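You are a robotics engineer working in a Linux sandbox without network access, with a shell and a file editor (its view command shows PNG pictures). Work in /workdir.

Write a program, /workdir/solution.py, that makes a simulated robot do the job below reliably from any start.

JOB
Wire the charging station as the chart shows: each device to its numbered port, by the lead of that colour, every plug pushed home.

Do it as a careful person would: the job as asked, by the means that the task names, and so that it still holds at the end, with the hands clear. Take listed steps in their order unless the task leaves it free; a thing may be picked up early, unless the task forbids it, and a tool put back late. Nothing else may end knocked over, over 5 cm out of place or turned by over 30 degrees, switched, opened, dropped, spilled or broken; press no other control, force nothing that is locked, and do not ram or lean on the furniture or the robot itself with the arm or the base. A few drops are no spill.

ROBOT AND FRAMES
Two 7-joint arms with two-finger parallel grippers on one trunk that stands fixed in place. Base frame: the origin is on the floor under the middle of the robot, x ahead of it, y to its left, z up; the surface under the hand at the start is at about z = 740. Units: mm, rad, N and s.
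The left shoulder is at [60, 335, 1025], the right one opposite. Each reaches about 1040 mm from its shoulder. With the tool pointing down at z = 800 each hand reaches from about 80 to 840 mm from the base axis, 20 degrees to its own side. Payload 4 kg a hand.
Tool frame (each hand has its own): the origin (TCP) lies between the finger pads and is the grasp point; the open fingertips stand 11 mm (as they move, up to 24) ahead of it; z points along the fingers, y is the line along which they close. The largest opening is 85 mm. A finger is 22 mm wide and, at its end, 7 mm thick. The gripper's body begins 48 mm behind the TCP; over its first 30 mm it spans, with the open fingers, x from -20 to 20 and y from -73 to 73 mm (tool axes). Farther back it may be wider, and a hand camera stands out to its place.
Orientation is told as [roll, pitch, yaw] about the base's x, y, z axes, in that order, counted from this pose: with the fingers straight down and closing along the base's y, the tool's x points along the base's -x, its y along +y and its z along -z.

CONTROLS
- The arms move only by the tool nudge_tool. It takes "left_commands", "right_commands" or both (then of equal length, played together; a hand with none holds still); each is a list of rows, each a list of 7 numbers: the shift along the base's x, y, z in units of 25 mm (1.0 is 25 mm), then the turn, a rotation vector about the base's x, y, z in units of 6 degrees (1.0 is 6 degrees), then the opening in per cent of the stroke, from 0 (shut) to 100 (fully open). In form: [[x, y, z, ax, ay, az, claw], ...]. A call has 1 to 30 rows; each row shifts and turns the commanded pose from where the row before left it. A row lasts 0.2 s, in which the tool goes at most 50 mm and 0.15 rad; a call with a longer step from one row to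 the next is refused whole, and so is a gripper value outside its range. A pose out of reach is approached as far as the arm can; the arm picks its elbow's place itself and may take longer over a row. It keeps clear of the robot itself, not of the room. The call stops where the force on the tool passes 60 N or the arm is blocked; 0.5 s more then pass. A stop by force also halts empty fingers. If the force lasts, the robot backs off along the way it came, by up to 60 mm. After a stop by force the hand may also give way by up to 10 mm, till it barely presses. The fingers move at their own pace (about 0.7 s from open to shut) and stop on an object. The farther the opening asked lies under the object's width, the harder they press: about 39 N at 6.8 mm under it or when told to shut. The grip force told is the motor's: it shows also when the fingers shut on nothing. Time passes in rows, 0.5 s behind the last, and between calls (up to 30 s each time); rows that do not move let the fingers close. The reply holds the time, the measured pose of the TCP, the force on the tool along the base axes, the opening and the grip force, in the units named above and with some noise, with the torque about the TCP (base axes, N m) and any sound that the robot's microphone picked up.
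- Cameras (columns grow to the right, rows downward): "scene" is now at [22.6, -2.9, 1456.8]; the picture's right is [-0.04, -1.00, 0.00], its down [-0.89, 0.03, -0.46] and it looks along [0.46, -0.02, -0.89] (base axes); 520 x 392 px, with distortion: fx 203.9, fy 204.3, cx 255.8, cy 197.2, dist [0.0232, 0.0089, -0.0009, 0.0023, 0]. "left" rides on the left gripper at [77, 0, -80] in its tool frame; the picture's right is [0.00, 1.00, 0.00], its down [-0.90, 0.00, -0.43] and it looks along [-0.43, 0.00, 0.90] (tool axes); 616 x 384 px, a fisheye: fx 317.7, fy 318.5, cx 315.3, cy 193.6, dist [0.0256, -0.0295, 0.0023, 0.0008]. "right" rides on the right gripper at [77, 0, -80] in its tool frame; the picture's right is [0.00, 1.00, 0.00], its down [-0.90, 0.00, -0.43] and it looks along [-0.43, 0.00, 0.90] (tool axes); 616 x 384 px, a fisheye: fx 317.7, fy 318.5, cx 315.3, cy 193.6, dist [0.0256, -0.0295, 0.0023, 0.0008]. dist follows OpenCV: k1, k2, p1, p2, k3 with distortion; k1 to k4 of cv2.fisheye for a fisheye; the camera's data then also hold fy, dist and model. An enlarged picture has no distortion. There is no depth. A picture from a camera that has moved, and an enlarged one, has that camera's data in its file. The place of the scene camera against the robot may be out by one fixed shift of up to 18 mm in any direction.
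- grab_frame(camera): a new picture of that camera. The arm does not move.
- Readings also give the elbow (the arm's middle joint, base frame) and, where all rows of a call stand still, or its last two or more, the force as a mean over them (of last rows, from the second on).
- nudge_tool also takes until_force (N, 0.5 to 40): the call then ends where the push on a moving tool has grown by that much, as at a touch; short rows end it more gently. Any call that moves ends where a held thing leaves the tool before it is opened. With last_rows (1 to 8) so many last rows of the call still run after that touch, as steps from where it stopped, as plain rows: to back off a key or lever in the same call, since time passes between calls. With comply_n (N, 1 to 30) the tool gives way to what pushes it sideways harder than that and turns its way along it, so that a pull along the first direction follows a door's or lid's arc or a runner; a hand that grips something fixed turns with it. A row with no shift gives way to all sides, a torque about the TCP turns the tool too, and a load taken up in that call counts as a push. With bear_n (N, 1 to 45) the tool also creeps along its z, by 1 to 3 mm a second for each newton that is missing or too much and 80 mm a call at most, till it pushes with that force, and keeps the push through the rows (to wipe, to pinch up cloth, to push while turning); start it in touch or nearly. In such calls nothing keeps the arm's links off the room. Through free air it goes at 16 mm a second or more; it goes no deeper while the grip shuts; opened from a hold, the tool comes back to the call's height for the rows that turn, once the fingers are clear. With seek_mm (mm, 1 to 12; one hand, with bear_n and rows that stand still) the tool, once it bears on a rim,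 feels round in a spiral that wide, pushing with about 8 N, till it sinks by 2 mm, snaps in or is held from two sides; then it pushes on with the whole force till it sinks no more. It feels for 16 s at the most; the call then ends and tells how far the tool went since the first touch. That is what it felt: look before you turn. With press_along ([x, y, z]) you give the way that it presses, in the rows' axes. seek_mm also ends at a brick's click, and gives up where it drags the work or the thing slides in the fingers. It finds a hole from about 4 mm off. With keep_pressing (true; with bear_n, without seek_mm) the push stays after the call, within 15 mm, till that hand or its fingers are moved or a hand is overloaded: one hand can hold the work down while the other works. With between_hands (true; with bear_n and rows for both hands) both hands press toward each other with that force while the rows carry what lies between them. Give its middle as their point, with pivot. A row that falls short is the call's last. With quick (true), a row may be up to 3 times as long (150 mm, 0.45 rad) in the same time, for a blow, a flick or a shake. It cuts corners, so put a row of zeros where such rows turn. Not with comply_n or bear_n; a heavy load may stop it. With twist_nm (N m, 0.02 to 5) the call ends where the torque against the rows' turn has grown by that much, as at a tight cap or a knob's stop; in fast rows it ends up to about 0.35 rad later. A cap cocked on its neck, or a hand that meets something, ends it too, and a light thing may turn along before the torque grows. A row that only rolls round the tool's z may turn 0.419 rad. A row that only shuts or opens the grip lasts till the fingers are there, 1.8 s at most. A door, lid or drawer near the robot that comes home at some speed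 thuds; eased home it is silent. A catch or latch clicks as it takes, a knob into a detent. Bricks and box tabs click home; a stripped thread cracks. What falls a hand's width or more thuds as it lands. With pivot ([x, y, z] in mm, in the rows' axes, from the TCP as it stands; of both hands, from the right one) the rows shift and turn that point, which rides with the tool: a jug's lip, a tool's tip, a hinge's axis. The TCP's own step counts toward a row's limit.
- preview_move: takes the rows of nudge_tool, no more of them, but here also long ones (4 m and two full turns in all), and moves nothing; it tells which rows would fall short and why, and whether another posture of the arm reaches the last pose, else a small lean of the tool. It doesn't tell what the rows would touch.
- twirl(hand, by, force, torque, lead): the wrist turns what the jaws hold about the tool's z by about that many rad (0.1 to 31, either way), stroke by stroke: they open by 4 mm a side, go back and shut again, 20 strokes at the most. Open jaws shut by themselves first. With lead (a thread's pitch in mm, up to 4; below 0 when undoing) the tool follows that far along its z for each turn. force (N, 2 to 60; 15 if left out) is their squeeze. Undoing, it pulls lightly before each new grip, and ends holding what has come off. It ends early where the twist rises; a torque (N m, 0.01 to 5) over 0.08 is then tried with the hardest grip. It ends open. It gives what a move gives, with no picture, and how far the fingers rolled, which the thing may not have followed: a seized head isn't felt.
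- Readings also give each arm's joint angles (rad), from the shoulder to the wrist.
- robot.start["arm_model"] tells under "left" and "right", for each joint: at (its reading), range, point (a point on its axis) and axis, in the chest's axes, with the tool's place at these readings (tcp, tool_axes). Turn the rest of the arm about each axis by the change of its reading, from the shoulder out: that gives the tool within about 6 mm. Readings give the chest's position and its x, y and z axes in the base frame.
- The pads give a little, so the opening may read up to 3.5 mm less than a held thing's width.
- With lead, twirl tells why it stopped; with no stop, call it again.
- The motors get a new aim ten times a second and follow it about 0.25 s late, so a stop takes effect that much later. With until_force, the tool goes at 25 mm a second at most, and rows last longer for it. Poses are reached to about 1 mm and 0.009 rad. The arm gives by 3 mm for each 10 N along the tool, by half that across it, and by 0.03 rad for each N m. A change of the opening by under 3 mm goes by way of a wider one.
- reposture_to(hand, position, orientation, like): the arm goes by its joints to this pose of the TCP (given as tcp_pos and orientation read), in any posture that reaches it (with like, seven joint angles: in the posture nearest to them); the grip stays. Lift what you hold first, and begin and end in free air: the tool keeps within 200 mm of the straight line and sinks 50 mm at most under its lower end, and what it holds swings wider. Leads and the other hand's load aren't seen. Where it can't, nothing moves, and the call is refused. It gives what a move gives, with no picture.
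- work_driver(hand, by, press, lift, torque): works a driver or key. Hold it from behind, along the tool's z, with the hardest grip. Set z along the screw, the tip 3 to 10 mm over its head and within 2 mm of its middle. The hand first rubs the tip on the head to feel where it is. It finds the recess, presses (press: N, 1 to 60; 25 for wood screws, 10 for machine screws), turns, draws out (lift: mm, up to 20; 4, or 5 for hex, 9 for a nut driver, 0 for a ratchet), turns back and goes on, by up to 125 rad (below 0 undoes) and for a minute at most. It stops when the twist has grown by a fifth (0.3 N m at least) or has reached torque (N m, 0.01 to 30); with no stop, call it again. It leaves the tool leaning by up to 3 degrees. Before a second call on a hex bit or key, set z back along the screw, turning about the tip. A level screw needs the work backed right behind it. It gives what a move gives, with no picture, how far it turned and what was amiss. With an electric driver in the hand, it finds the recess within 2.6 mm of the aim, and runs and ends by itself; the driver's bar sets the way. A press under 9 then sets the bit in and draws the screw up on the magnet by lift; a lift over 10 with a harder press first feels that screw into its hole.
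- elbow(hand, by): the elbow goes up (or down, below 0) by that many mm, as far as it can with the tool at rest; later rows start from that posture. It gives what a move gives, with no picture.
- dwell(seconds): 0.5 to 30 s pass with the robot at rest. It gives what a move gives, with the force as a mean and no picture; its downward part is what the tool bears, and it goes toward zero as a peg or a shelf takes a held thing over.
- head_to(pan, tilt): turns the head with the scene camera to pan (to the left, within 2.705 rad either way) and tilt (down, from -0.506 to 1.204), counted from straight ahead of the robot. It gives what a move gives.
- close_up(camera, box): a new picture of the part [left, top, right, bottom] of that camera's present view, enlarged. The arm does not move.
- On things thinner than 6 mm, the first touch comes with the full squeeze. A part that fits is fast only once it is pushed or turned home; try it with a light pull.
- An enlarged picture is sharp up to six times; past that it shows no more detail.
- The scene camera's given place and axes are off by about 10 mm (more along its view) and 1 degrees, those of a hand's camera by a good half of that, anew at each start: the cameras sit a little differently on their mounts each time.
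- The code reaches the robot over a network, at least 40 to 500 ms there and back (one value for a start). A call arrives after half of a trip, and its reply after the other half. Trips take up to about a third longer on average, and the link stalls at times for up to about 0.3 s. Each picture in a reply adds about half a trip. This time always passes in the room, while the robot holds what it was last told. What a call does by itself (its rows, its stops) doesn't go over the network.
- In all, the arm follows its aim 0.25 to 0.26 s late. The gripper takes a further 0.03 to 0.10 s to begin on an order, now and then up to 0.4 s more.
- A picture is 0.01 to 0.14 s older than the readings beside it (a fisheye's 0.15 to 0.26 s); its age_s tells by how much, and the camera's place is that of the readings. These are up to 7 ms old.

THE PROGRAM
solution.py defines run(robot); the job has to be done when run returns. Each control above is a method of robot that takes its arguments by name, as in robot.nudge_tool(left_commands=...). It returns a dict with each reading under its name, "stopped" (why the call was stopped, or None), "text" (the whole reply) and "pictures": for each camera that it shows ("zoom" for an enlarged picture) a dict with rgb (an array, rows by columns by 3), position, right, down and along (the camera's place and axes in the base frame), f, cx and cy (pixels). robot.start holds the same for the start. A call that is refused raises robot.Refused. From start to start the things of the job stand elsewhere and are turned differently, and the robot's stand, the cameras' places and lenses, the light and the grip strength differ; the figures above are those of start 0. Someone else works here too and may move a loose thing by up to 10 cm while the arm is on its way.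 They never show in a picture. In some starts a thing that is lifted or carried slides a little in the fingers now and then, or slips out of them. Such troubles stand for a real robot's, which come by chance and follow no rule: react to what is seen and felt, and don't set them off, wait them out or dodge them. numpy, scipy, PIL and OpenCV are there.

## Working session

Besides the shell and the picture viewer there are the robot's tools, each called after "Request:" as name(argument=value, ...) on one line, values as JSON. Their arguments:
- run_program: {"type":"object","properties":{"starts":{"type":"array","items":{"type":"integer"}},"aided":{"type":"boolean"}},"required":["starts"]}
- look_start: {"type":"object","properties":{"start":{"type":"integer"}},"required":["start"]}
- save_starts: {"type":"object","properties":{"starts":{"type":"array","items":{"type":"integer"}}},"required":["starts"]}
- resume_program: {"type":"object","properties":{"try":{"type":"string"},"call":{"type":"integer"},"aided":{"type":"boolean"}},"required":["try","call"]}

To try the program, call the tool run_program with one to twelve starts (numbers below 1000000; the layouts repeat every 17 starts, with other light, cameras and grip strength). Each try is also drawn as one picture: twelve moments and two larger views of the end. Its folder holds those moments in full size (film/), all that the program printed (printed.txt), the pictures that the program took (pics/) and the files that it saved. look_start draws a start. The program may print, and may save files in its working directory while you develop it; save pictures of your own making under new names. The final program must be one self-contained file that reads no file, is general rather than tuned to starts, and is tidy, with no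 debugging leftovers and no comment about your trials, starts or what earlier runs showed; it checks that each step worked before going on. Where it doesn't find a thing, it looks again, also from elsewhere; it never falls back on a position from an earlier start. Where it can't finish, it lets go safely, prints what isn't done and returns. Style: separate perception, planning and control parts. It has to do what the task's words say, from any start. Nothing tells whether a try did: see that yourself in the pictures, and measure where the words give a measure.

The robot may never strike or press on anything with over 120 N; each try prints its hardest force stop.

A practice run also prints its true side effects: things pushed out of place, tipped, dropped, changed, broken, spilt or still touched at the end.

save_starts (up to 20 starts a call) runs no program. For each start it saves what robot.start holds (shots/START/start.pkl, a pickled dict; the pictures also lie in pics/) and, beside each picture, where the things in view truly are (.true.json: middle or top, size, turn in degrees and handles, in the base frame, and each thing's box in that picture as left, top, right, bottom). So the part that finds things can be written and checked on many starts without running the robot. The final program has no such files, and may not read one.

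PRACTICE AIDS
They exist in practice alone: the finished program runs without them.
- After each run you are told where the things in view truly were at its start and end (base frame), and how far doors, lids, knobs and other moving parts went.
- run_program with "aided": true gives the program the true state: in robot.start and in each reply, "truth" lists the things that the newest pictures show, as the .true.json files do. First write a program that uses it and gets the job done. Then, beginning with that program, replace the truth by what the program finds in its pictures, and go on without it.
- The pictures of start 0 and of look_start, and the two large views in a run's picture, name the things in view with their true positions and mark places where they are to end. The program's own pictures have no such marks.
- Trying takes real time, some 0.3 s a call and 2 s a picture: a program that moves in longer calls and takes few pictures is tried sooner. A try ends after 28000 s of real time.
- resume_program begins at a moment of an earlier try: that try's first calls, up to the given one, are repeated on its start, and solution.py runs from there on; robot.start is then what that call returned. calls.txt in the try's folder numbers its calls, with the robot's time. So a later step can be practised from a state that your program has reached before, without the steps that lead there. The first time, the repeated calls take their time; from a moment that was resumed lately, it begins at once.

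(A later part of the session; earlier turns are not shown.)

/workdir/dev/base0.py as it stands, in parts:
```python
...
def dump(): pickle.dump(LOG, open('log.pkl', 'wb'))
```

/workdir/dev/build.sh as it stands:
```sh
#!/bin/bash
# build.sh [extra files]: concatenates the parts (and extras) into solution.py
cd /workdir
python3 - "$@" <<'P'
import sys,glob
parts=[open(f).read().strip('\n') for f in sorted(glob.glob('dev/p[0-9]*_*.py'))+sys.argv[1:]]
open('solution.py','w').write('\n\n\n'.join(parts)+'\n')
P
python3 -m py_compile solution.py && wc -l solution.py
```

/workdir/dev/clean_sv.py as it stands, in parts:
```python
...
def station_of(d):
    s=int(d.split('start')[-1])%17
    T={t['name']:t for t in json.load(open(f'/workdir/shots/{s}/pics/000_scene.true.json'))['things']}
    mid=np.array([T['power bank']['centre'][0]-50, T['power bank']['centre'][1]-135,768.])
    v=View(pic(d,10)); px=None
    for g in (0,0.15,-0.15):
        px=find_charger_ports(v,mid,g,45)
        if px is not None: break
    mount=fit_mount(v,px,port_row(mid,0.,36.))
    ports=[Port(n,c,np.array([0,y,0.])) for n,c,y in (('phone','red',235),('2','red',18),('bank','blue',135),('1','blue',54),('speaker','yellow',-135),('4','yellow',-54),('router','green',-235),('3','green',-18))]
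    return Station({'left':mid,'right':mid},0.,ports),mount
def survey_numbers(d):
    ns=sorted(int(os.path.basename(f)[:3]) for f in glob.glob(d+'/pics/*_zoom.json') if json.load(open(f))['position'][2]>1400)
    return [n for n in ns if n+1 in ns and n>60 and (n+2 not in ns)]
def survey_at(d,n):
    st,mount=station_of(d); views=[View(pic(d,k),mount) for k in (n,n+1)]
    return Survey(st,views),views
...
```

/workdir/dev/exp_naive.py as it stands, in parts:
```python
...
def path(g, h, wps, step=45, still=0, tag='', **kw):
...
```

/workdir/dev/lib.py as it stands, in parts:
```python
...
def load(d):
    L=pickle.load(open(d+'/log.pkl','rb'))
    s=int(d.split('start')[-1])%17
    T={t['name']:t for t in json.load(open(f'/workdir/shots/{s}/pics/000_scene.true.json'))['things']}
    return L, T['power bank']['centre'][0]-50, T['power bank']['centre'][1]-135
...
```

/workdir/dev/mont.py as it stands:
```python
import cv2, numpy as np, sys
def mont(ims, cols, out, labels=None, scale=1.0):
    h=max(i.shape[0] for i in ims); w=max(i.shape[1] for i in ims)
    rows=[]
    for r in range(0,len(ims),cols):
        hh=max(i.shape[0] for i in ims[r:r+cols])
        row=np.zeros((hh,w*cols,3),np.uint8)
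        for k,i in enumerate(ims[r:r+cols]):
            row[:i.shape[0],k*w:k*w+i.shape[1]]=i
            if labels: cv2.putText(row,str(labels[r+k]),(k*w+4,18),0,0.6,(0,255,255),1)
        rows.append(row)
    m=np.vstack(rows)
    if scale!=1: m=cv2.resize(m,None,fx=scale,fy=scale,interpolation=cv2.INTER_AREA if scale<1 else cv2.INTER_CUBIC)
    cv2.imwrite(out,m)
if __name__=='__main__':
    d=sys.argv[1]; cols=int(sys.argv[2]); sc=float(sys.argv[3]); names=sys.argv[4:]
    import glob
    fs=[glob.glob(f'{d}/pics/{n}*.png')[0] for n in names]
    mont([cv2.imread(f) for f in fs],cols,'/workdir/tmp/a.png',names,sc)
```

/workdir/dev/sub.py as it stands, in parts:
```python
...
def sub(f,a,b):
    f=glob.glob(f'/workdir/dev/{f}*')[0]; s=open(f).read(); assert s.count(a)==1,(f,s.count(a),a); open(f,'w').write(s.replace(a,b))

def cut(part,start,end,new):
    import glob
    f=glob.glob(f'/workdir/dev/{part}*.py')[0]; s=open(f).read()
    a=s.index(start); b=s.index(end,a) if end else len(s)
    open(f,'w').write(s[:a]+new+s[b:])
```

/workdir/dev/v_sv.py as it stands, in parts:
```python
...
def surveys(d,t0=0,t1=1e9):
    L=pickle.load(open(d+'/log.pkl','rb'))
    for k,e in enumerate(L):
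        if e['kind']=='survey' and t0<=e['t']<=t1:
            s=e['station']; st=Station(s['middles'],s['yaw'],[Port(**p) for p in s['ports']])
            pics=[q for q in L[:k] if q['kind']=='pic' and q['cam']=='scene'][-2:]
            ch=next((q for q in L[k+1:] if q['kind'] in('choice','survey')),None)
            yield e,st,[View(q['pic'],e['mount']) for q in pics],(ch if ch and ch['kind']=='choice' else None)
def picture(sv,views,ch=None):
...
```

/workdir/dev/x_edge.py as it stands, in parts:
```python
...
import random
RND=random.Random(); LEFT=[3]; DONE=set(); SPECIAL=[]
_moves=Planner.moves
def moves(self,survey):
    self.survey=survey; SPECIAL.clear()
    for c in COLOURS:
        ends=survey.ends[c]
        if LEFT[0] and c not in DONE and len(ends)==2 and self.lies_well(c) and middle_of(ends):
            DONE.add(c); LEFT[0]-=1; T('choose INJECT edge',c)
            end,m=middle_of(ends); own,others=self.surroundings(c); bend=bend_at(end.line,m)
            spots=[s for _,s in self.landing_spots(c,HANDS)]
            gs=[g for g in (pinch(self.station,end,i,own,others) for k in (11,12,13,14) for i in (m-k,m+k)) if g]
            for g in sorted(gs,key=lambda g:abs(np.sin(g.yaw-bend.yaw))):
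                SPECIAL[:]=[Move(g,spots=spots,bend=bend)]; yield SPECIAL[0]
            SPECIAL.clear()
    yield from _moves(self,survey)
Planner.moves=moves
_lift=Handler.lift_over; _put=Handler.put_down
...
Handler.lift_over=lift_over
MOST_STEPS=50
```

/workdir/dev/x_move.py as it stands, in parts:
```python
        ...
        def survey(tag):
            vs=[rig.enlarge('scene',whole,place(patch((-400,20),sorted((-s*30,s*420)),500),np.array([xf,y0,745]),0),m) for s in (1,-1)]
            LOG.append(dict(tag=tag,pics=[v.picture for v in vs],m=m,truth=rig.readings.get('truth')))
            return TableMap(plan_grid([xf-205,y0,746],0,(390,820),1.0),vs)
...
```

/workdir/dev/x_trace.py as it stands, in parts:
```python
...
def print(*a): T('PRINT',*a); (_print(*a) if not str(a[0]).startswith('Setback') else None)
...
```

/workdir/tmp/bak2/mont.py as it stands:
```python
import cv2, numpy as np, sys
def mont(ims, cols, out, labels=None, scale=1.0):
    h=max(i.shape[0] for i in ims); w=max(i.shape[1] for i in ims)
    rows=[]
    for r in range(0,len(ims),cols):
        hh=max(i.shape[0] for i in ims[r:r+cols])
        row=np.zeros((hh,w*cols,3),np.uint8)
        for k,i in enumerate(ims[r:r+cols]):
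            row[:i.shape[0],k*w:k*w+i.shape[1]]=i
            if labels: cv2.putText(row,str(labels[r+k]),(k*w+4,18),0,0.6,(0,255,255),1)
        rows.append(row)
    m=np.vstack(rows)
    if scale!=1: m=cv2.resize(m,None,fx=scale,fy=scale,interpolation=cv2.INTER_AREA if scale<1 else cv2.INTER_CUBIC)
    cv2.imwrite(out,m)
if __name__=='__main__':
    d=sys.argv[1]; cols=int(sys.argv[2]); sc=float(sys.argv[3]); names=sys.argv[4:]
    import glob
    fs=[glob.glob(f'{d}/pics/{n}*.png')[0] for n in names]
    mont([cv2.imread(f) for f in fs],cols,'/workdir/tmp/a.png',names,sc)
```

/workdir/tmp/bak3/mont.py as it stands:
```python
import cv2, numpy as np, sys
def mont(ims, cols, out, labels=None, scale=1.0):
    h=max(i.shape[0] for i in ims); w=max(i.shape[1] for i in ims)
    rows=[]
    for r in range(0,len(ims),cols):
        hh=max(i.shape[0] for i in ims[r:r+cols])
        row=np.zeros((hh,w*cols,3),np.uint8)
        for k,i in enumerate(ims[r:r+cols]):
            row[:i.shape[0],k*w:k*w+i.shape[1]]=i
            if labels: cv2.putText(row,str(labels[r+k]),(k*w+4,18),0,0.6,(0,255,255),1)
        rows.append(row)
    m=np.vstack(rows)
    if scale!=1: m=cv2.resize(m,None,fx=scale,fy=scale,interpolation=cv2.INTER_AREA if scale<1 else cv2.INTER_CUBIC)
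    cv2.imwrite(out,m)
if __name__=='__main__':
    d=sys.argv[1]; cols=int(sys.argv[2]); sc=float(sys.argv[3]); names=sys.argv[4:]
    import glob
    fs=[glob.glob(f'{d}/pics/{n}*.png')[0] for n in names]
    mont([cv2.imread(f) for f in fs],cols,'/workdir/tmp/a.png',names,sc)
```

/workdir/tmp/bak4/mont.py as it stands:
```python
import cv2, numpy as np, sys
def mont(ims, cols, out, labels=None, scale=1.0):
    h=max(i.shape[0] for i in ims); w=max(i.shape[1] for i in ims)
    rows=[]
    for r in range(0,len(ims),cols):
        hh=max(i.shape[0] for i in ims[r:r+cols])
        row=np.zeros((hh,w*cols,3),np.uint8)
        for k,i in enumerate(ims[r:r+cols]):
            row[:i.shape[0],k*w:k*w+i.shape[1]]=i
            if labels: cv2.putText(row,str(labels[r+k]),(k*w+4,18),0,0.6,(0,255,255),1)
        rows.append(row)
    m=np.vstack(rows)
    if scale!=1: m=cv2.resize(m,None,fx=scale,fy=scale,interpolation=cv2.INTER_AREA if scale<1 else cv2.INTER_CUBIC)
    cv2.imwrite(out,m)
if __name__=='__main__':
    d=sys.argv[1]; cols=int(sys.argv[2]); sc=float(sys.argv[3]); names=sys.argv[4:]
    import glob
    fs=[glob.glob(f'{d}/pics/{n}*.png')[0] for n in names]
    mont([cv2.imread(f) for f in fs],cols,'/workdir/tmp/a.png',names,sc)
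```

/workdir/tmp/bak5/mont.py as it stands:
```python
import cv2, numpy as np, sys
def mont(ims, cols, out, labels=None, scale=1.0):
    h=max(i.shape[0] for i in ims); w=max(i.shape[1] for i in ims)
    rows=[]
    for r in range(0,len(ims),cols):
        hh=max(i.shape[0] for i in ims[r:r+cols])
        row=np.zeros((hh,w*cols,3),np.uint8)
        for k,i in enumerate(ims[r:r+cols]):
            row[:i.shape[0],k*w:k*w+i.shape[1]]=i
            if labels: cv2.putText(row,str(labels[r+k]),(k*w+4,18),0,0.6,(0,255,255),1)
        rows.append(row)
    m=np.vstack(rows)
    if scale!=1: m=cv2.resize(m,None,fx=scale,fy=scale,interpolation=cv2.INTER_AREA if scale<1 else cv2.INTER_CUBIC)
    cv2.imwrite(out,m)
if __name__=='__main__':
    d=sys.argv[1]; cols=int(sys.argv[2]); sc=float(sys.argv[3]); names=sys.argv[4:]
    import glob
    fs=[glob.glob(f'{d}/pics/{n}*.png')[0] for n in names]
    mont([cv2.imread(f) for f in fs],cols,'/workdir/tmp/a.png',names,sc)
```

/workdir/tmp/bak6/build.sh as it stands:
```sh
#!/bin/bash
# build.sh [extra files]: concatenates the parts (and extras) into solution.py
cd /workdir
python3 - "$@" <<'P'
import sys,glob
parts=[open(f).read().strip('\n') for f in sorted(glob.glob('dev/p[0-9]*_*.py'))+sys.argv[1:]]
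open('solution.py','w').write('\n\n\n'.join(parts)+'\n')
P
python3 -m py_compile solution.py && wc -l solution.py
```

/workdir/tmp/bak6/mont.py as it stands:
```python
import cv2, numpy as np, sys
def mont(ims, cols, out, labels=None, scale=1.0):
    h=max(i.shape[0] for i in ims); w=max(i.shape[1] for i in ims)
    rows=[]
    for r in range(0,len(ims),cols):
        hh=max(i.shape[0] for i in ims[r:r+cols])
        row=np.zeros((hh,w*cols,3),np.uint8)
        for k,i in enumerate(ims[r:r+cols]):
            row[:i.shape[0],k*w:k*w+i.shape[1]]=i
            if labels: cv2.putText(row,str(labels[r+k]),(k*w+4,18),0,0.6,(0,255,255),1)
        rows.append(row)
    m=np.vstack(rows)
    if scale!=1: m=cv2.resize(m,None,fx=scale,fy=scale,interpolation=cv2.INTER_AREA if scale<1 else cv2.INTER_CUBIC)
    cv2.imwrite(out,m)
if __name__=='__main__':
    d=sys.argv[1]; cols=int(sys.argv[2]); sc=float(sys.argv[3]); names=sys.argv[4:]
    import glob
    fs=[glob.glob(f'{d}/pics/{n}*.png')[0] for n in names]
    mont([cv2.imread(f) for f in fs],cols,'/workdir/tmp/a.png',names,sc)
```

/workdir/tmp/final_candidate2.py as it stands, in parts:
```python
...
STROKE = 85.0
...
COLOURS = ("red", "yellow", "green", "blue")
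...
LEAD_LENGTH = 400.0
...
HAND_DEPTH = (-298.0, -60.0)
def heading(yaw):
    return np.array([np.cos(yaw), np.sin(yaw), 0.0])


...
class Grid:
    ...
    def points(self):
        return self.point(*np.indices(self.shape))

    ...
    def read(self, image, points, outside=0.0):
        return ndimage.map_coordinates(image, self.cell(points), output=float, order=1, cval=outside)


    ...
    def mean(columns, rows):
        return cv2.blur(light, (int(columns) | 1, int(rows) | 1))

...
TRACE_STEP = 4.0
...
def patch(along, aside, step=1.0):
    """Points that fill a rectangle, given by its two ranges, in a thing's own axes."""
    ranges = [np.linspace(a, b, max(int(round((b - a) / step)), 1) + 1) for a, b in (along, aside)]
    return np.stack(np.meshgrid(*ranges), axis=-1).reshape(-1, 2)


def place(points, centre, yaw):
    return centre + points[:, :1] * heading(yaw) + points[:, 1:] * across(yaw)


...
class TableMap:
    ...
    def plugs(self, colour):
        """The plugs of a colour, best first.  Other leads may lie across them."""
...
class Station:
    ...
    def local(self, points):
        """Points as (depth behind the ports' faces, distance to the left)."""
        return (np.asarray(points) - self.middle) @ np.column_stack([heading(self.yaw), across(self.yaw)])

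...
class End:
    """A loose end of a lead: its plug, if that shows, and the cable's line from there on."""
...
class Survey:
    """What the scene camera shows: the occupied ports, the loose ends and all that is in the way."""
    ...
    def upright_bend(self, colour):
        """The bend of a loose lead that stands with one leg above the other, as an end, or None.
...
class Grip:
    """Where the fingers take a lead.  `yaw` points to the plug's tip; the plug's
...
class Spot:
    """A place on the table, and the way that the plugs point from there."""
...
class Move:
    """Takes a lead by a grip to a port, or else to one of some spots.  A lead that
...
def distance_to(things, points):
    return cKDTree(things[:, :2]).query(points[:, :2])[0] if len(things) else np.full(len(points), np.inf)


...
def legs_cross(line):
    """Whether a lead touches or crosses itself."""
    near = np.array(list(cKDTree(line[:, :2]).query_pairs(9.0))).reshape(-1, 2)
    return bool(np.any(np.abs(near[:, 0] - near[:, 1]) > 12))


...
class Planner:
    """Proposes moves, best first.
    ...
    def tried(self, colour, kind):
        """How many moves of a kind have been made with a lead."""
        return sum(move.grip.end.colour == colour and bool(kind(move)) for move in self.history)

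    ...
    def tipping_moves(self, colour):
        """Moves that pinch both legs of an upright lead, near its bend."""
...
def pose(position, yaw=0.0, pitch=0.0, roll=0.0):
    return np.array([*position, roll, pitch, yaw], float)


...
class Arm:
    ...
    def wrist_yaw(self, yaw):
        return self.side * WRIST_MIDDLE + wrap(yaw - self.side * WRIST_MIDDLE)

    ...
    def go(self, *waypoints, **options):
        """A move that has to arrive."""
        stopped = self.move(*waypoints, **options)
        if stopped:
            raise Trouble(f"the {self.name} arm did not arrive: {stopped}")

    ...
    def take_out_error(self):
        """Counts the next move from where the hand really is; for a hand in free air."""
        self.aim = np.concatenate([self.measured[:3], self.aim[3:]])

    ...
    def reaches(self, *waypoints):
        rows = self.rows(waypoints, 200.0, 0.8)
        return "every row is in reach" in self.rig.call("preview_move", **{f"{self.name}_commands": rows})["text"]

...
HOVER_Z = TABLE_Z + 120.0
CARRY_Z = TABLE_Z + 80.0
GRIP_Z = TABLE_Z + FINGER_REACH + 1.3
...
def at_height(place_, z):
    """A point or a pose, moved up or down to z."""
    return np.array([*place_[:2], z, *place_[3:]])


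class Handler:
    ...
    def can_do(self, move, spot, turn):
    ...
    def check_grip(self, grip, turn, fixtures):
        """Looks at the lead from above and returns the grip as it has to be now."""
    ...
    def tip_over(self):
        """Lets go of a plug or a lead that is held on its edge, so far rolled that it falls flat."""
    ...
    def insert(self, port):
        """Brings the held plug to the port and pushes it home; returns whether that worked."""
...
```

View /workdir/tmp/a.png

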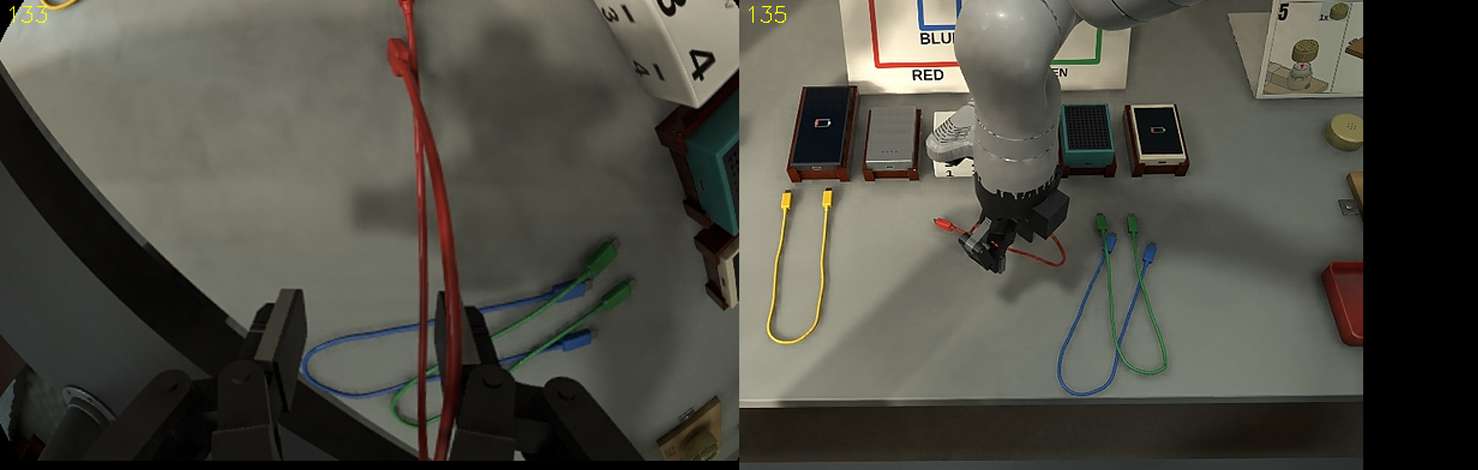

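```bash
cd /workdir && cp -r dev tmp/bak7 && cat dev/t_upright.py dev/sub.py dev/v_pick.py dev/v_after.py dev/steps.sh; cat dev/lib.py; ls runs/*/log.pkl | xargs -n1 dirname | xargs -n1 basename | tr '\n' ' '; grep -n "upright\|tipping\|tried(" dev/p*.py
```

```text
import sys; sys.path.insert(0,'/workdir/dev')
from lib import *
from v_sv import surveys,picture
from multiprocessing import Pool
def one(d):
    out=[];n=0
    for e,st,views,ch in surveys(d):
        sv=Survey(st,views); n+=1
        for c in COLOURS:
            b=sv.upright_bend(c)
            if b is not None:
                x0=int(np.clip(450-st.local(b.line[min(25,len(b.line)-1)])[1]-80,0,740)); im=picture(sv,views)
                cv2.circle(im,(int(450-st.local(b.line[0])[1]),int(40-st.local(b.line[0])[0])),9,(0,0,0),1)
                out.append((d,e['t'],c,im[20:380,x0:x0+160]))
    return n,out
if __name__=='__main__':
    ds=[d for pat in sys.argv[1:] for d in sorted(glob.glob(f'/workdir/runs/{pat}')) if os.path.exists(d+'/log.pkl')]
    R=Pool(2).map(one,ds); hits=[h for _,o in R for h in o]
    print(sum(n for n,_ in R),'surveys',len(hits),'hits')
    if hits: mont([h[3] for h in hits[:72]],18,'/workdir/tmp/a.png',[f"{h[0].split('start')[-1]} {h[1]:.0f} {h[2][0]}" for h in hits[:72]],0.52)
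import glob
def sub(f,a,b):
    f=glob.glob(f'/workdir/dev/{f}*')[0]; s=open(f).read(); assert s.count(a)==1,(f,s.count(a),a); open(f,'w').write(s.replace(a,b))

def cut(part,start,end,new):
    import glob
    f=glob.glob(f'/workdir/dev/{part}*.py')[0]; s=open(f).read()
    a=s.index(start); b=s.index(end,a) if end else len(s)
    open(f,'w').write(s[:a]+new+s[b:])
# v_pick.py scale cols run:t0:t1 ... : surveys of several runs
import sys; sys.path.insert(0,'/workdir/dev')
from lib import *
from v_sv import surveys,picture
ims=[];lab=[]
for a in sys.argv[3:]:
    d,t0,t1=a.split(':'); d=glob.glob(f'/workdir/runs/{d.replace("/","_start")}')[0]
    for e,st,views,ch in surveys(d,float(t0),float(t1)):
        ims.append(picture(Survey(st,views),views,ch)[20:380,60:840]); lab.append(f"{d.split('start')[-1]} {e['t']:.0f}")
mont(ims,int(sys.argv[2]),'/workdir/tmp/a.png',lab,float(sys.argv[1]))
# before/after crops for the moves whose log line matches a pattern
import sys,re; sys.path.insert(0,'/workdir/dev')
from lib import *
from v_sv import surveys,picture
pat=sys.argv[1]; ims=[];lab=[]
for d in sorted(glob.glob(f'/workdir/runs/{sys.argv[2]}')):
    if not os.path.exists(d+'/log.pkl'): continue
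    times=[float(l.split()[0]) for l in open(d+'/log.txt') if ' choose ' in l and re.search(pat,l)]
    S=list(surveys(d))
    for k,(e,st,views,ch) in enumerate(S[:-1]):
        if ch and any(e['t']<=t<S[k+1][0]['t'] for t in times):
            x0=int(np.clip(450-st.local(ch['point'])[1]-100,0,700))
            for j,(ee,s2,v2,c2) in enumerate(S[k:k+2]):
                ims.append(picture(Survey(s2,v2),v2,c2 if j==0 else None)[20:380,x0:x0+200]); lab.append(f"{d.split('start')[-1]} {ee['t']:.0f}" if j==0 else 'after')
print(len(ims)//2)
mont(ims,10,'/workdir/tmp/a.png',lab,0.72)
#!/bin/bash
# steps.sh run start...
r=$1; shift
for s in "$@"; do echo "== $s"; grep -E 'choose|PRINT (Try|Setb)' runs/${r}_start$s/log.txt | sed -E 's/ reach 3.5//; s/ reach [0-9]{3}.0//; s/ open [0-9.]+//; s/ turn [03].[01]//; s/ choose//; s/the charger.s //; s/ from the left//; s/PRINT (Trying again|Setback): /!/; s/stopped in row.*asked.*/FORCE/; s/ left / L /; s/ right / R /; s/^ *([0-9]+)\.[0-9]/\1/' | tr '\n' ';' | sed -E 's/ +/ /g' | cut -c1-3500; echo; done
import glob,pickle,json,sys,os
sys.path.insert(0,'/workdir/dev')
from mont import mont
for _f in sorted(glob.glob('/workdir/dev/p[0-9]*_*.py')):
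    exec(compile(open(_f).read(),_f,'exec'))
np.set_printoptions(precision=2, suppress=True, linewidth=170)
def load(d):
    L=pickle.load(open(d+'/log.pkl','rb'))
    s=int(d.split('start')[-1])%17
    T={t['name']:t for t in json.load(open(f'/workdir/shots/{s}/pics/000_scene.true.json'))['things']}
    return L, T['power bank']['centre'][0]-50, T['power bank']['centre'][1]-135
def bgr(a,gain=1): return np.clip(a[...,::-1]*gain,0,255).astype(np.uint8)
RUNS=sorted(glob.glob('/workdir/runs/009_*'))
def draw(tm, plugs=(), pts=()):
    im=bgr(tm.colours*110).copy(); g=tm.grid
    for p in plugs:
        q=place(np.array([[-12,-6],[12,-6],[19,0],[12,6],[-12,6.]]),p.centre,p.yaw); r,c=g.cell(q)
        cv2.polylines(im,[np.int32(np.c_[c,r]*16)],True,(255,255,255),1,cv2.LINE_AA,4)
        cv2.putText(im,f'{p.score:.2f}',(int(c[2])+6,int(r[2])),0,0.35,(255,255,0),1)
    for P,col in pts:
        r,c=g.cell(np.atleast_2d(P))
        for a,b in zip(r,c): cv2.circle(im,(int(round(b)),int(round(a))),1 if len(r)>3 else 4,col,-1)
    return im
004_start0 005_start0 006_start0 007_start1 007_start13 007_start7 008_start1 008_start13 008_start7 009_start11 009_start14 009_start16 009_start2 009_start22 009_start3 009_start4 009_start6 011_start14 011_start2 011_start22 011_start4 013_start2 014_start14 019_start17 019_start18 019_start21 019_start27 019_start31 020_start18 020_start19 020_start21 020_start25 020_start27 020_start31 021_start27 022_start35 023_start55 023_start56 023_start61 023_start63 023_start73 023_start78 023_start80 023_start89 023_start90 023_start95 023_start97 037_start0 037_start1 037_start10 037_start11 037_start15 037_start16 037_start2 037_start3 037_start6 037_start7 037_start8 037_start9 038_start10 038_start11 038_start15 038_start2 038_start3 038_start6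 038_start7 038_start8 039_start11 039_start2 039_start3 039_start7 dev/p20_ports.py:9:    """Dark slots in a brighter frame on the upright face through `middle`, best
dev/p60_survey.py:96:    def upright_bend(self, colour):
dev/p65_plan.py:47:    that stands `upright` is tipped over where it is."""
dev/p65_plan.py:52:    upright: bool = False
dev/p65_plan.py:176:    def tried(self, colour, kind):
dev/p65_plan.py:189:            if self.tried(colour, lambda move: move.upright) < 3:
dev/p65_plan.py:190:                yield from self.tipping_moves(colour)
dev/p65_plan.py:197:            if self.tried(colour, lambda move: move.grip.reach < 0) < 3:
dev/p65_plan.py:257:                and self.tried(colour, lambda move: move.bend and legs_cross(move.grip.end.line)) >= 2)
dev/p65_plan.py:278:    def tipping_moves(self, colour):
dev/p65_plan.py:279:        """Moves that pinch both legs of an upright lead, near its bend."""
dev/p65_plan.py:280:        bend = self.survey.upright_bend(colour)
dev/p65_plan.py:286:        return [Move(replace(grip, opening=CABLE_OPENINGS[0]), spots=[Spot(grip.point, grip.yaw)], upright=True)
dev/p80_job.py:32:    """A close-up of the upright face round a target, or None if the arm cannot get to the viewpoint."""
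dev/p80_job.py:168:        self.tipping_side = arm.side
dev/p80_job.py:349:        for side in (self.tipping_side, -self.tipping_side):
dev/p80_job.py:353:                self.tipping_side = -side
dev/p80_job.py:462:        if move.upright:
```

```bash
cd /workdir && cat > tmp/t7.py <<'P'
import sys; sys.path.insert(0,'/workdir/dev')
from lib import *
from v_sv import surveys,picture
from multiprocessing import Pool
import clean_sv
def shape(points):
    axis = np.linalg.svd(points - points.mean(axis=0), full_matrices=False)[2][0]
    along = points @ axis
    first, last = np.percentile(along, (0.5, 99.5))
    a,b=np.sum(along < first + 28), np.sum(along > last - 28)
    loop = points[along < first + 70] if a<b else points[along>last-70]
    return (last-first)/LEAD_LENGTH, np.sqrt(np.linalg.eigvalsh(np.cov(loop[:, :2].T))[0]), min(a,b)/max(a,b), loop.mean(axis=0)
def each(d):
    if os.path.exists(d+'/log.pkl'):
        for e,st,views,ch in surveys(d): yield e['t'],Survey(st,views),views
    else:
        for n in clean_sv.survey_numbers(d)[1:]:
            sv,views=clean_sv.survey_at(d,n); yield n,sv,views
def one(d):
    out=[]
    for t,sv,views in each(d):
        st=sv.station
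        for c in COLOURS:
            if len(sv.ends[c])==2:
                L,w,r,p=shape(sv.lead_points[c]); im=None
                old=sv.upright_bend(c) is not None
                if w<12.5 or old:
                    x0=int(np.clip(450-st.local(sv.lead_points[c].mean(0))[1]-80,0,740)); im=picture(sv,views)
                    cv2.circle(im,(int(450-st.local(p)[1]),int(40-st.local(p)[0])),9,(0,0,0),1); im=im[20:380,x0:x0+160].copy()
                out.append((d,t,c,L,w,r,old,im))
    return out
if __name__=='__main__':
    ds=[d for pat in sys.argv[1:] for d in sorted(glob.glob(f'/workdir/runs/{pat}'))]
    R=[x for o in Pool(2).map(one,ds,1) for x in o]
    pickle.dump(R,open('/workdir/tmp/up.pkl','wb'))
    print(len(R), np.histogram([r[4] for r in R],[0,3,5,7,9,10,11,12,13,14,16,20,100]))
P
nproc; time python3 tmp/t7.py '038_start*' '039_start*' '041_start536' '041_start540' '041_start523' '040_start514' '040_start510' 2>&1 | tail
```

```text
2
Traceback (most recent call last):
  File "/workdir/tmp/t7.py", line 34, in <module>
    R=[x for o in Pool(2).map(one,ds,1) for x in o]
                  ~~~~~~~~~~~^^^^^^^^^^
IndexError: list index out of range
real	2m49.955s
user	5m13.194s
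sys	0m4.195s
```

```bash
cd /workdir && python3 - <<'P'
s=open('tmp/t7.py').read()
s=s.replace("""            sv,views=clean_sv.survey_at(d,n); yield n,sv,views""","""            try: sv,views=clean_sv.survey_at(d,n)
            except IndexError: continue
            yield n,sv,views""")
open('tmp/t7.py','w').write(s)
P
for d in 041_start540 041_start523 040_start514 040_start510; do ls runs/$d/pics | grep png | head -8 | tr '\n' ' '; echo; done
sed -i "s/v=View(pic(d,10)); px=None/k=sorted(int(os.path.basename(f)[:3]) for f in glob.glob(d+'\/pics\/*_zoom.png'))[1]; v=View(pic(d,k)); px=None/" dev/clean_sv.py
time python3 tmp/t7.py '038_start*' '039_start*' '041_start536' '041_start540' '041_start523' '040_start514' '040_start510' 2>&1 | tail
```

```text
000_left.png 000_right.png 000_scene.png 009_scene.png 010_zoom.png 011_zoom.png 015_zoom.png 018_zoom.png 
000_left.png 000_right.png 000_scene.png 009_scene.png 010_zoom.png 011_zoom.png 015_zoom.png 018_zoom.png 
000_left.png 000_right.png 000_scene.png 007_scene.png 008_zoom.png 009_zoom.png 013_zoom.png 016_zoom.png 
000_left.png 000_right.png 000_scene.png 007_scene.png 008_zoom.png 009_zoom.png 013_zoom.png 016_zoom.png 
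983 (array([ 99,  25, 112,  19,   4,   1,   6,   1,   1,   9,  49, 657]), array([  0,   3,   5,   7,   9,  10,  11,  12,  13,  14,  16,  20, 100]))
real	3m13.016s
user	6m2.694s
sys	0m4.827s
```

```bash
cd /workdir && cat > tmp/t8.py <<'P'
import sys; sys.path.insert(0,'/workdir/dev')
import pickle,numpy as np,cv2
from mont import mont
R=pickle.load(open('/workdir/tmp/up.pkl','rb'))
H=[r for r in R if r[7] is not None]
seen=[];K=[]
for r in H:
    key=(r[0],r[2])
    if not any(k==key and abs(L-r[3])<0.02 and abs(w-r[4])<1 for k,L,w in seen): seen.append((key,r[3],r[4])); K.append(r)
K.sort(key=lambda r:r[3])
print(len(H),len(K))
ims=[]
for r in K:
    im=r[7].copy(); cv2.putText(im,f'L{r[3]:.2f} w{r[4]:.0f}',(2,335),0,0.6,(255,255,255),1); cv2.putText(im,f'r{r[5]:.2f} {"OLD" if r[6] else ""}',(2,355),0,0.6,(255,255,255),1); ims.append(im)
for k in range(0,len(ims),48):
    mont(ims[k:k+48],12,f'/workdir/tmp/{"ab"[k//48]}.png',[f"{r[0].split('start')[-1]} {r[1]:.0f} {r[2][0]}" for r in K[k:k+48]],0.8)
P
python3 tmp/t8.py
```

```text
266 58
```

View /workdir/tmp/a.png

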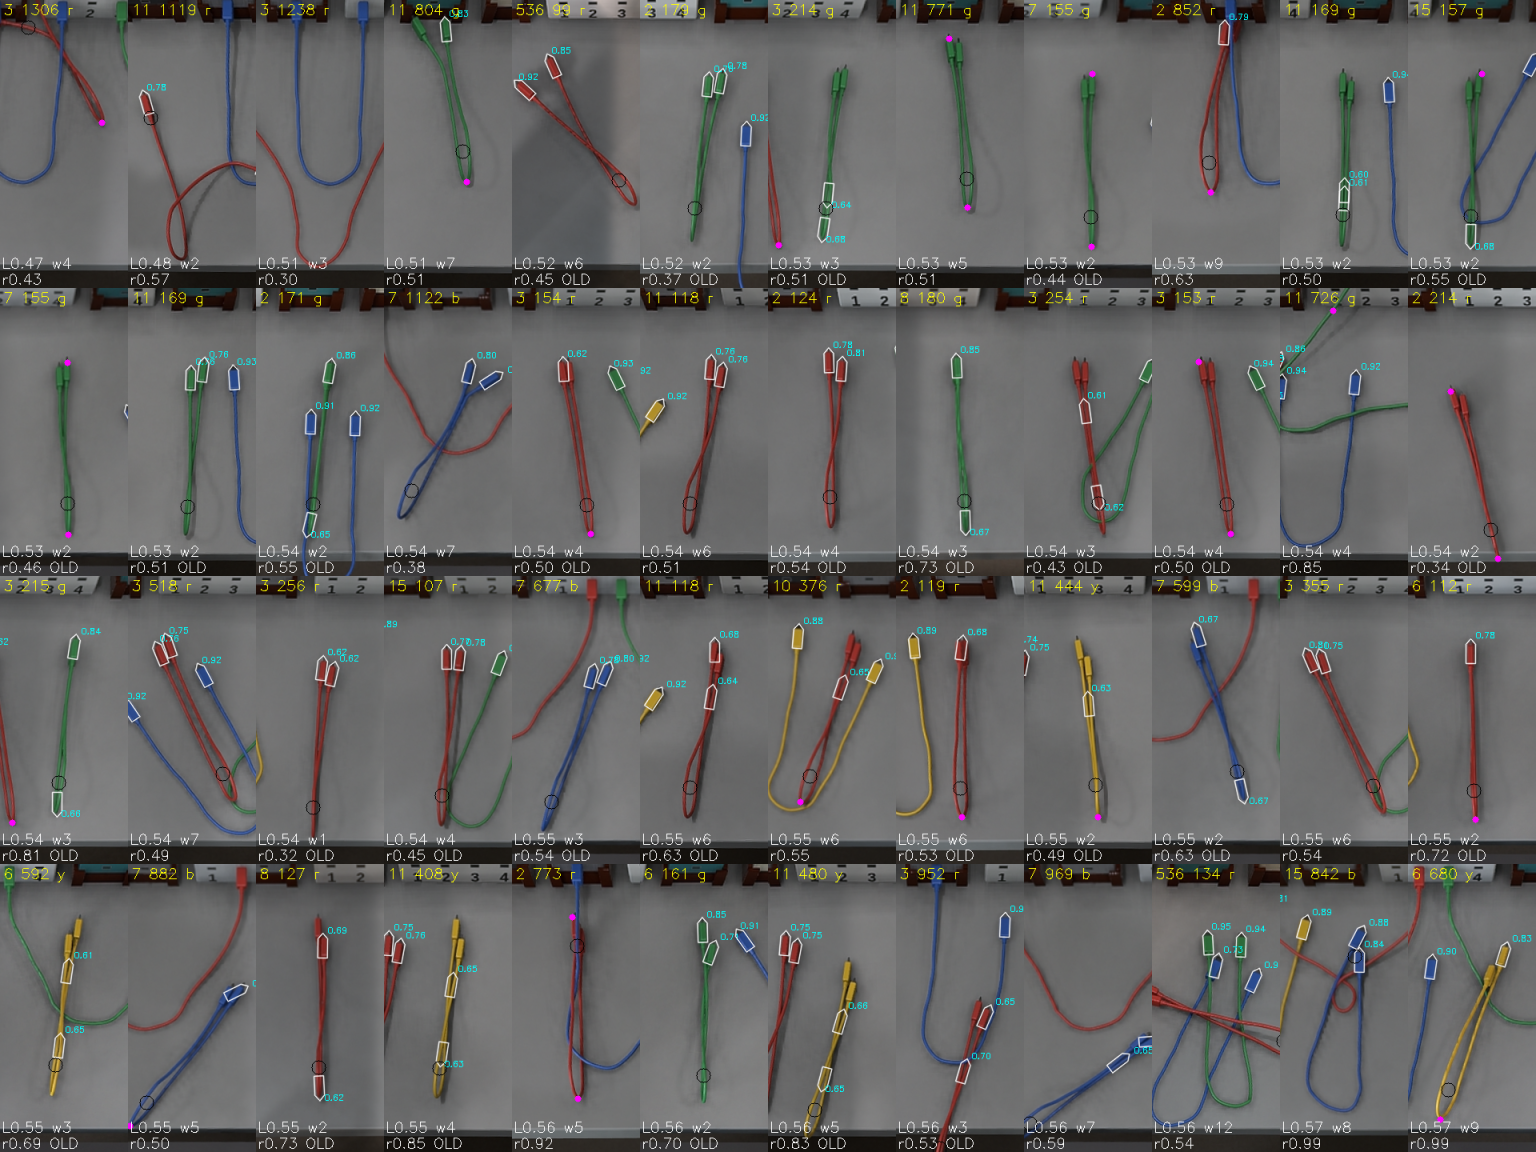

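View /workdir/tmp/b.png

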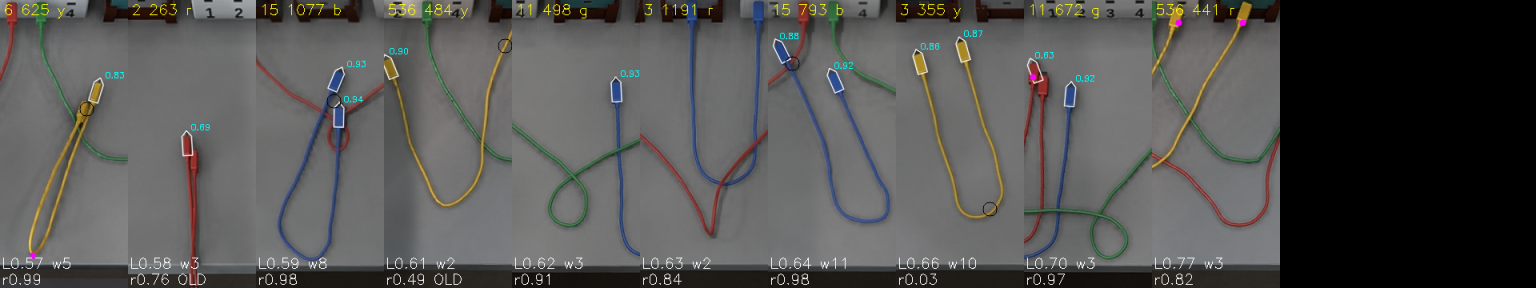

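```bash
cd /workdir && python3 - <<'P'
import sys; sys.path.insert(0,'dev')
from sub import sub,cut
cut('p60','    def upright_bend(self, colour):','def plug_share','''    def upright_loop(self, colour):
        """For a loose lead that stands with one leg above the other: its line, from the bend to
        the plugs.  Such a lead shows at half its length, narrow all along and thicker at the plugs."""
        if len(self.ends[colour]) < 2:
            return None
        points = self.lead_points[colour]
        middle = points.mean(axis=0)
        lengthways, sideways, _ = np.linalg.svd(points - middle, full_matrices=False)[2]
        along = (points - middle) @ lengthways
        first, last = np.percentile(along, (0.5, 99.5))
        if not 0.45 < (last - first) / LEAD_LENGTH < 0.62 or np.std(points @ sideways) > 10.5:
            return None
        line = middle + np.arange(first, last, TRACE_STEP)[:, None] * lengthways
        return line if np.sum(along < first + 45) < np.sum(along > last - 45) else line[::-1]


''')
sub('p65','''    that stands `upright` is tipped over where it is."""''','''    that stands `upright` is pushed over, by shut fingers that go from the grip to the spot."""''')
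cut('p65','    def tipping_moves(self, colour):','    def lifting_moves','''    def tipping_moves(self, colour):
        """Strokes across an upright lead, near its bend; they come from either side in turn."""
        line = self.survey.upright_loop(colour)
        if line is None:
            return []
        way = line[-1] - line[0]
        yaw = np.arctan2(way[1], way[0]) + np.pi * (0.5 + self.tried(colour, lambda move: move.upright))
        things, moves = np.vstack([self.survey.fixtures, self.survey.clutter]), []
        for course in (yaw, yaw + np.pi):
            for point in line[8:24:4]:
                stroke = place(patch(TIPPING_STROKE, (0, 0), 10.0), point, course)
                if distance_to(things, stroke).min() > 30:
                    grip = Grip(End(colour, None, line), stroke[0], course, 0.0, LEAD_LENGTH / 2)
                    moves.append(Move(grip, spots=[Spot(stroke[-1], course)], upright=True))
        return moves

''')
sub('p65','''SHEDDING = 105.0
''','''SHEDDING = 105.0
TIPPING_STROKE = (-42.0, 40.0)
''')
sub('p65','''        self.history.append(move)
''','''        self.history.append((move, worked))
''')
sub('p65','''    def tried(self, colour, kind):
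        """How many moves of a kind have been made with a lead."""
        return sum(move.grip.end.colour == colour and bool(kind(move)) for move in self.history)
''','''    def tried(self, colour, kind, failed_too=True):
        """How many moves of a kind have been made with a lead."""
        return sum(move.grip.end.colour == colour and bool(kind(move))
                   for move, worked in self.history if worked or failed_too)
''')
sub('p65','''        return (any(legs_cross(end.line) for end in self.survey.ends[colour])
                and self.tried(colour, lambda move: move.bend and legs_cross(move.grip.end.line)) >= 2)
''','''        hung = self.tried(colour, lambda move: move.bend and legs_cross(move.grip.end.line), failed_too=False)
        return hung >= 2 and any(legs_cross(end.line) for end in self.survey.ends[colour])
''')
sub('p65','''lambda move: move.upright) < 3:''','''lambda move: move.upright) < 4:''')
sub('p80','''    def turns(self, move):''','''    def stroke(self, start, spot, turn):
        """Over a point, down to above the things that lie flat, and across to a spot."""
        yaw = self.arm.wrist_yaw(spot.yaw + turn)
        return [pose(at_height(point, z), yaw)
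                for point, z in ((start, HOVER_Z), (start, GRIP_Z + 40), (start, GRIP_Z + 13), (spot.point, GRIP_Z + 11))]

    def turns(self, move):''')
sub('p80','''    def can_do(self, move, spot, turn):
''','''    def can_do(self, move, spot, turn):
        if move.upright:
            return self.arm.reaches(*self.stroke(move.grip.point, spot, turn))
''')
sub('p80','''        """Lets go of a plug or a lead that is held on its edge, so far rolled that it falls flat."""''','''        """Lets go of a plug that is held on its edge, so far rolled that it falls flat."""''')
sub('p80','''    def rise(self):''','''    def push_over(self, start, spot, turn):
        """Strokes an upright lead flat with the side of the shut fingers."""
        arm = self.arm
        *above, low, end = self.stroke(start, spot, turn)
        arm.claw = 0.0
        arm.go(*above)
        arm.take_out_error()
        stopped = arm.move(low, end, step=5, until_force=3)
        arm.move(at_height(arm.aim, CARRY_Z), step=10)
        return not stopped

    def rise(self):''')
sub('p80','''        self.arm.claw = move.grip.opening / STROKE * 100
        grip = self.check_grip(move.grip, turn, planner.survey.fixtures)
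''','''        if move.upright:
            return self.push_over(move.grip.point, spot, turn)
        self.arm.claw = move.grip.opening / STROKE * 100
        grip = self.check_grip(move.grip, turn, planner.survey.fixtures)
''')
sub('p80','''        if move.upright:
            self.tip_over()
            return True
''','')
P
cat > dev/t_upright.py <<'P'
import sys; sys.path.insert(0,'/workdir/dev')
from lib import *
from v_sv import surveys,picture
from multiprocessing import Pool
def one(d):
    out=[];n=0;seen=[]
    for e,st,views,ch in surveys(d):
        sv=Survey(st,views); n+=1
        for c in COLOURS:
            b=sv.upright_loop(c)
            if b is not None and not any(np.linalg.norm(b[0]-s)<6 for s in seen):
                seen.append(b[0]); P=Planner(st); P.survey=sv; ms=P.tipping_moves(c)
                x0=int(np.clip(450-st.local(b[25])[1]-80,0,740)); im=picture(sv,views)
                px=lambda p:(int(450-st.local(p)[1]),int(40-st.local(p)[0]))
                if ms: cv2.arrowedLine(im,px(ms[0].grip.point),px(ms[0].spots[0].point),(0,0,0),2)
                out.append((d,e['t'],c,im[20:380,x0:x0+160]))
    return n,out
if __name__=='__main__':
    ds=[d for pat in sys.argv[1:] for d in sorted(glob.glob(f'/workdir/runs/{pat}')) if os.path.exists(d+'/log.pkl')]
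    R=Pool(2).map(one,ds,1); hits=[h for _,o in R for h in o]
    print(sum(n for n,_ in R),'surveys',len(hits),'hits')
    if hits: mont([h[3] for h in hits[:72]],18,'/workdir/tmp/a.png',[f"{h[0].split('start')[-1]} {h[1]:.0f} {h[2][0]}" for h in hits[:72]],0.55)
P
time python3 dev/t_upright.py '038_start*' '039_start*'; awk 'length>120' dev/p*.py
```

```text
368 surveys 51 hits
                for point, z in ((start, HOVER_Z), (start, GRIP_Z + 40), (start, GRIP_Z + 13), (spot.point, GRIP_Z + 11))]
real	1m56.772s
user	3m45.239s
sys	0m2.794s
```

View /workdir/tmp/a.png

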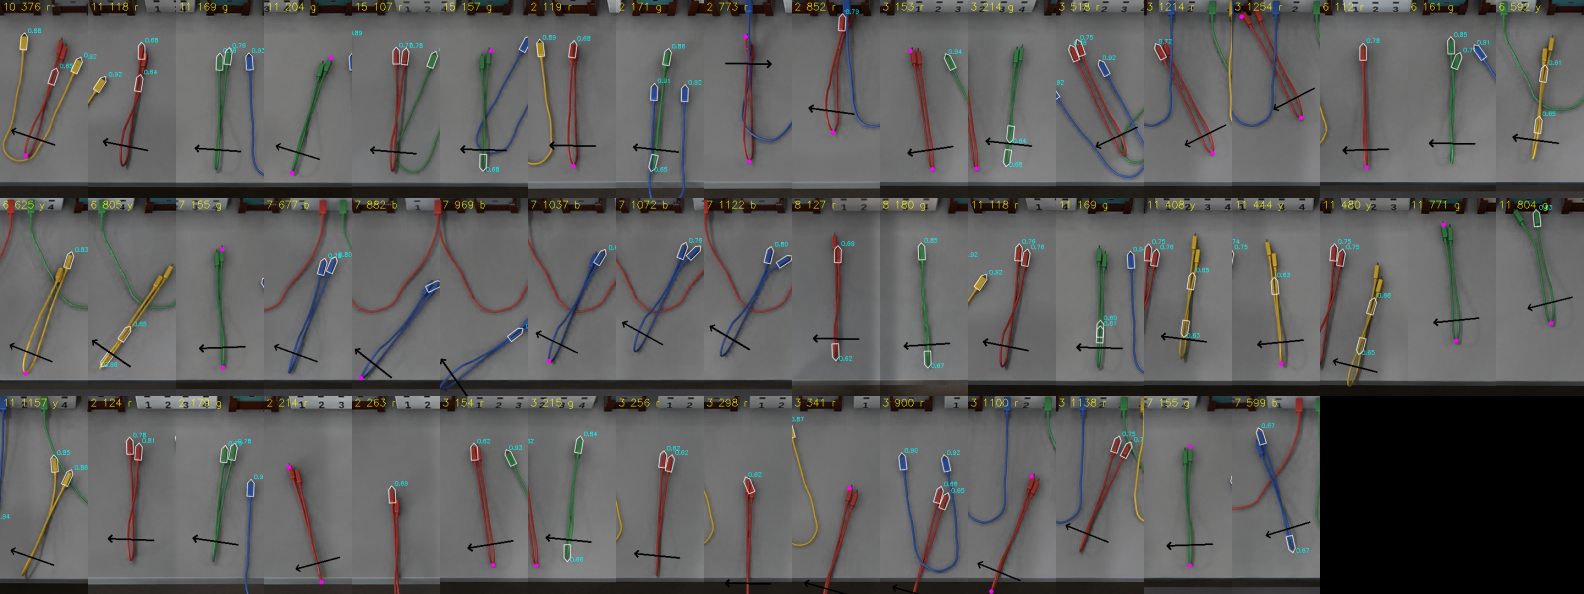

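```bash
cd /workdir && python3 - <<'P'
import sys; sys.path.insert(0,'dev')
from sub import sub,cut
sub('p80','''        return [pose(at_height(point, z), yaw)
                for point, z in ((start, HOVER_Z), (start, GRIP_Z + 40), (start, GRIP_Z + 13), (spot.point, GRIP_Z + 11))]
''','''        stages = ((start, HOVER_Z), (start, GRIP_Z + 40), (start, GRIP_Z + 13), (spot.point, GRIP_Z + 11))
        return [pose(at_height(point, z), yaw) for point, z in stages]
''')
sub('p65','''            for point in line[8:24:4]:
                stroke = place(patch(TIPPING_STROKE, (0, 0), 10.0), point, course)
                if distance_to(things, stroke).min() > 30:
''','''            for point in line[8:28:4]:
                stroke = point + np.linspace(*TIPPING_STROKE, 9)[:, None] * heading(course)
                if distance_to(things, stroke).min() > 30 and self.station.local(stroke[-1])[0] > HAND_DEPTH[0] + 15:
''')
P
sed 's/^MOST_STEPS=50/MOST_STEPS=11/; s/self.lies_well(c) and middle_of/not self.on_top_of(c) and not any(c in self.on_top_of(o) for o in self.loose_besides(c)) and middle_of/; s/LEFT=\[3\]/LEFT=[4]/' dev/x_edge.py > dev/x_edge2.py
python3 - <<'P'
s=open('/workdir/dev/x_edge2.py').read()
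s=s.replace("""    for c in COLOURS:
        ends=survey.ends[c]
""","""    for c in COLOURS:
        if survey.ends[c] and self.tried(c,lambda m:m.upright)<3: yield from self.tipping_moves(c)
    for c in COLOURS:
        ends=survey.ends[c]
""").replace("""    yield from _moves(self,survey)
""","""    raise KeyError('done')
""")
s+="""_run2=run
def run(robot):
    try: _run2(robot)
    except KeyError: pass
"""
open('/workdir/dev/x_edge2.py','w').write(s)
P
dev/build.sh dev/x_trace.py dev/x_edge2.py; awk 'length>120' dev/p*.py
```

```text
2095 solution.py
```

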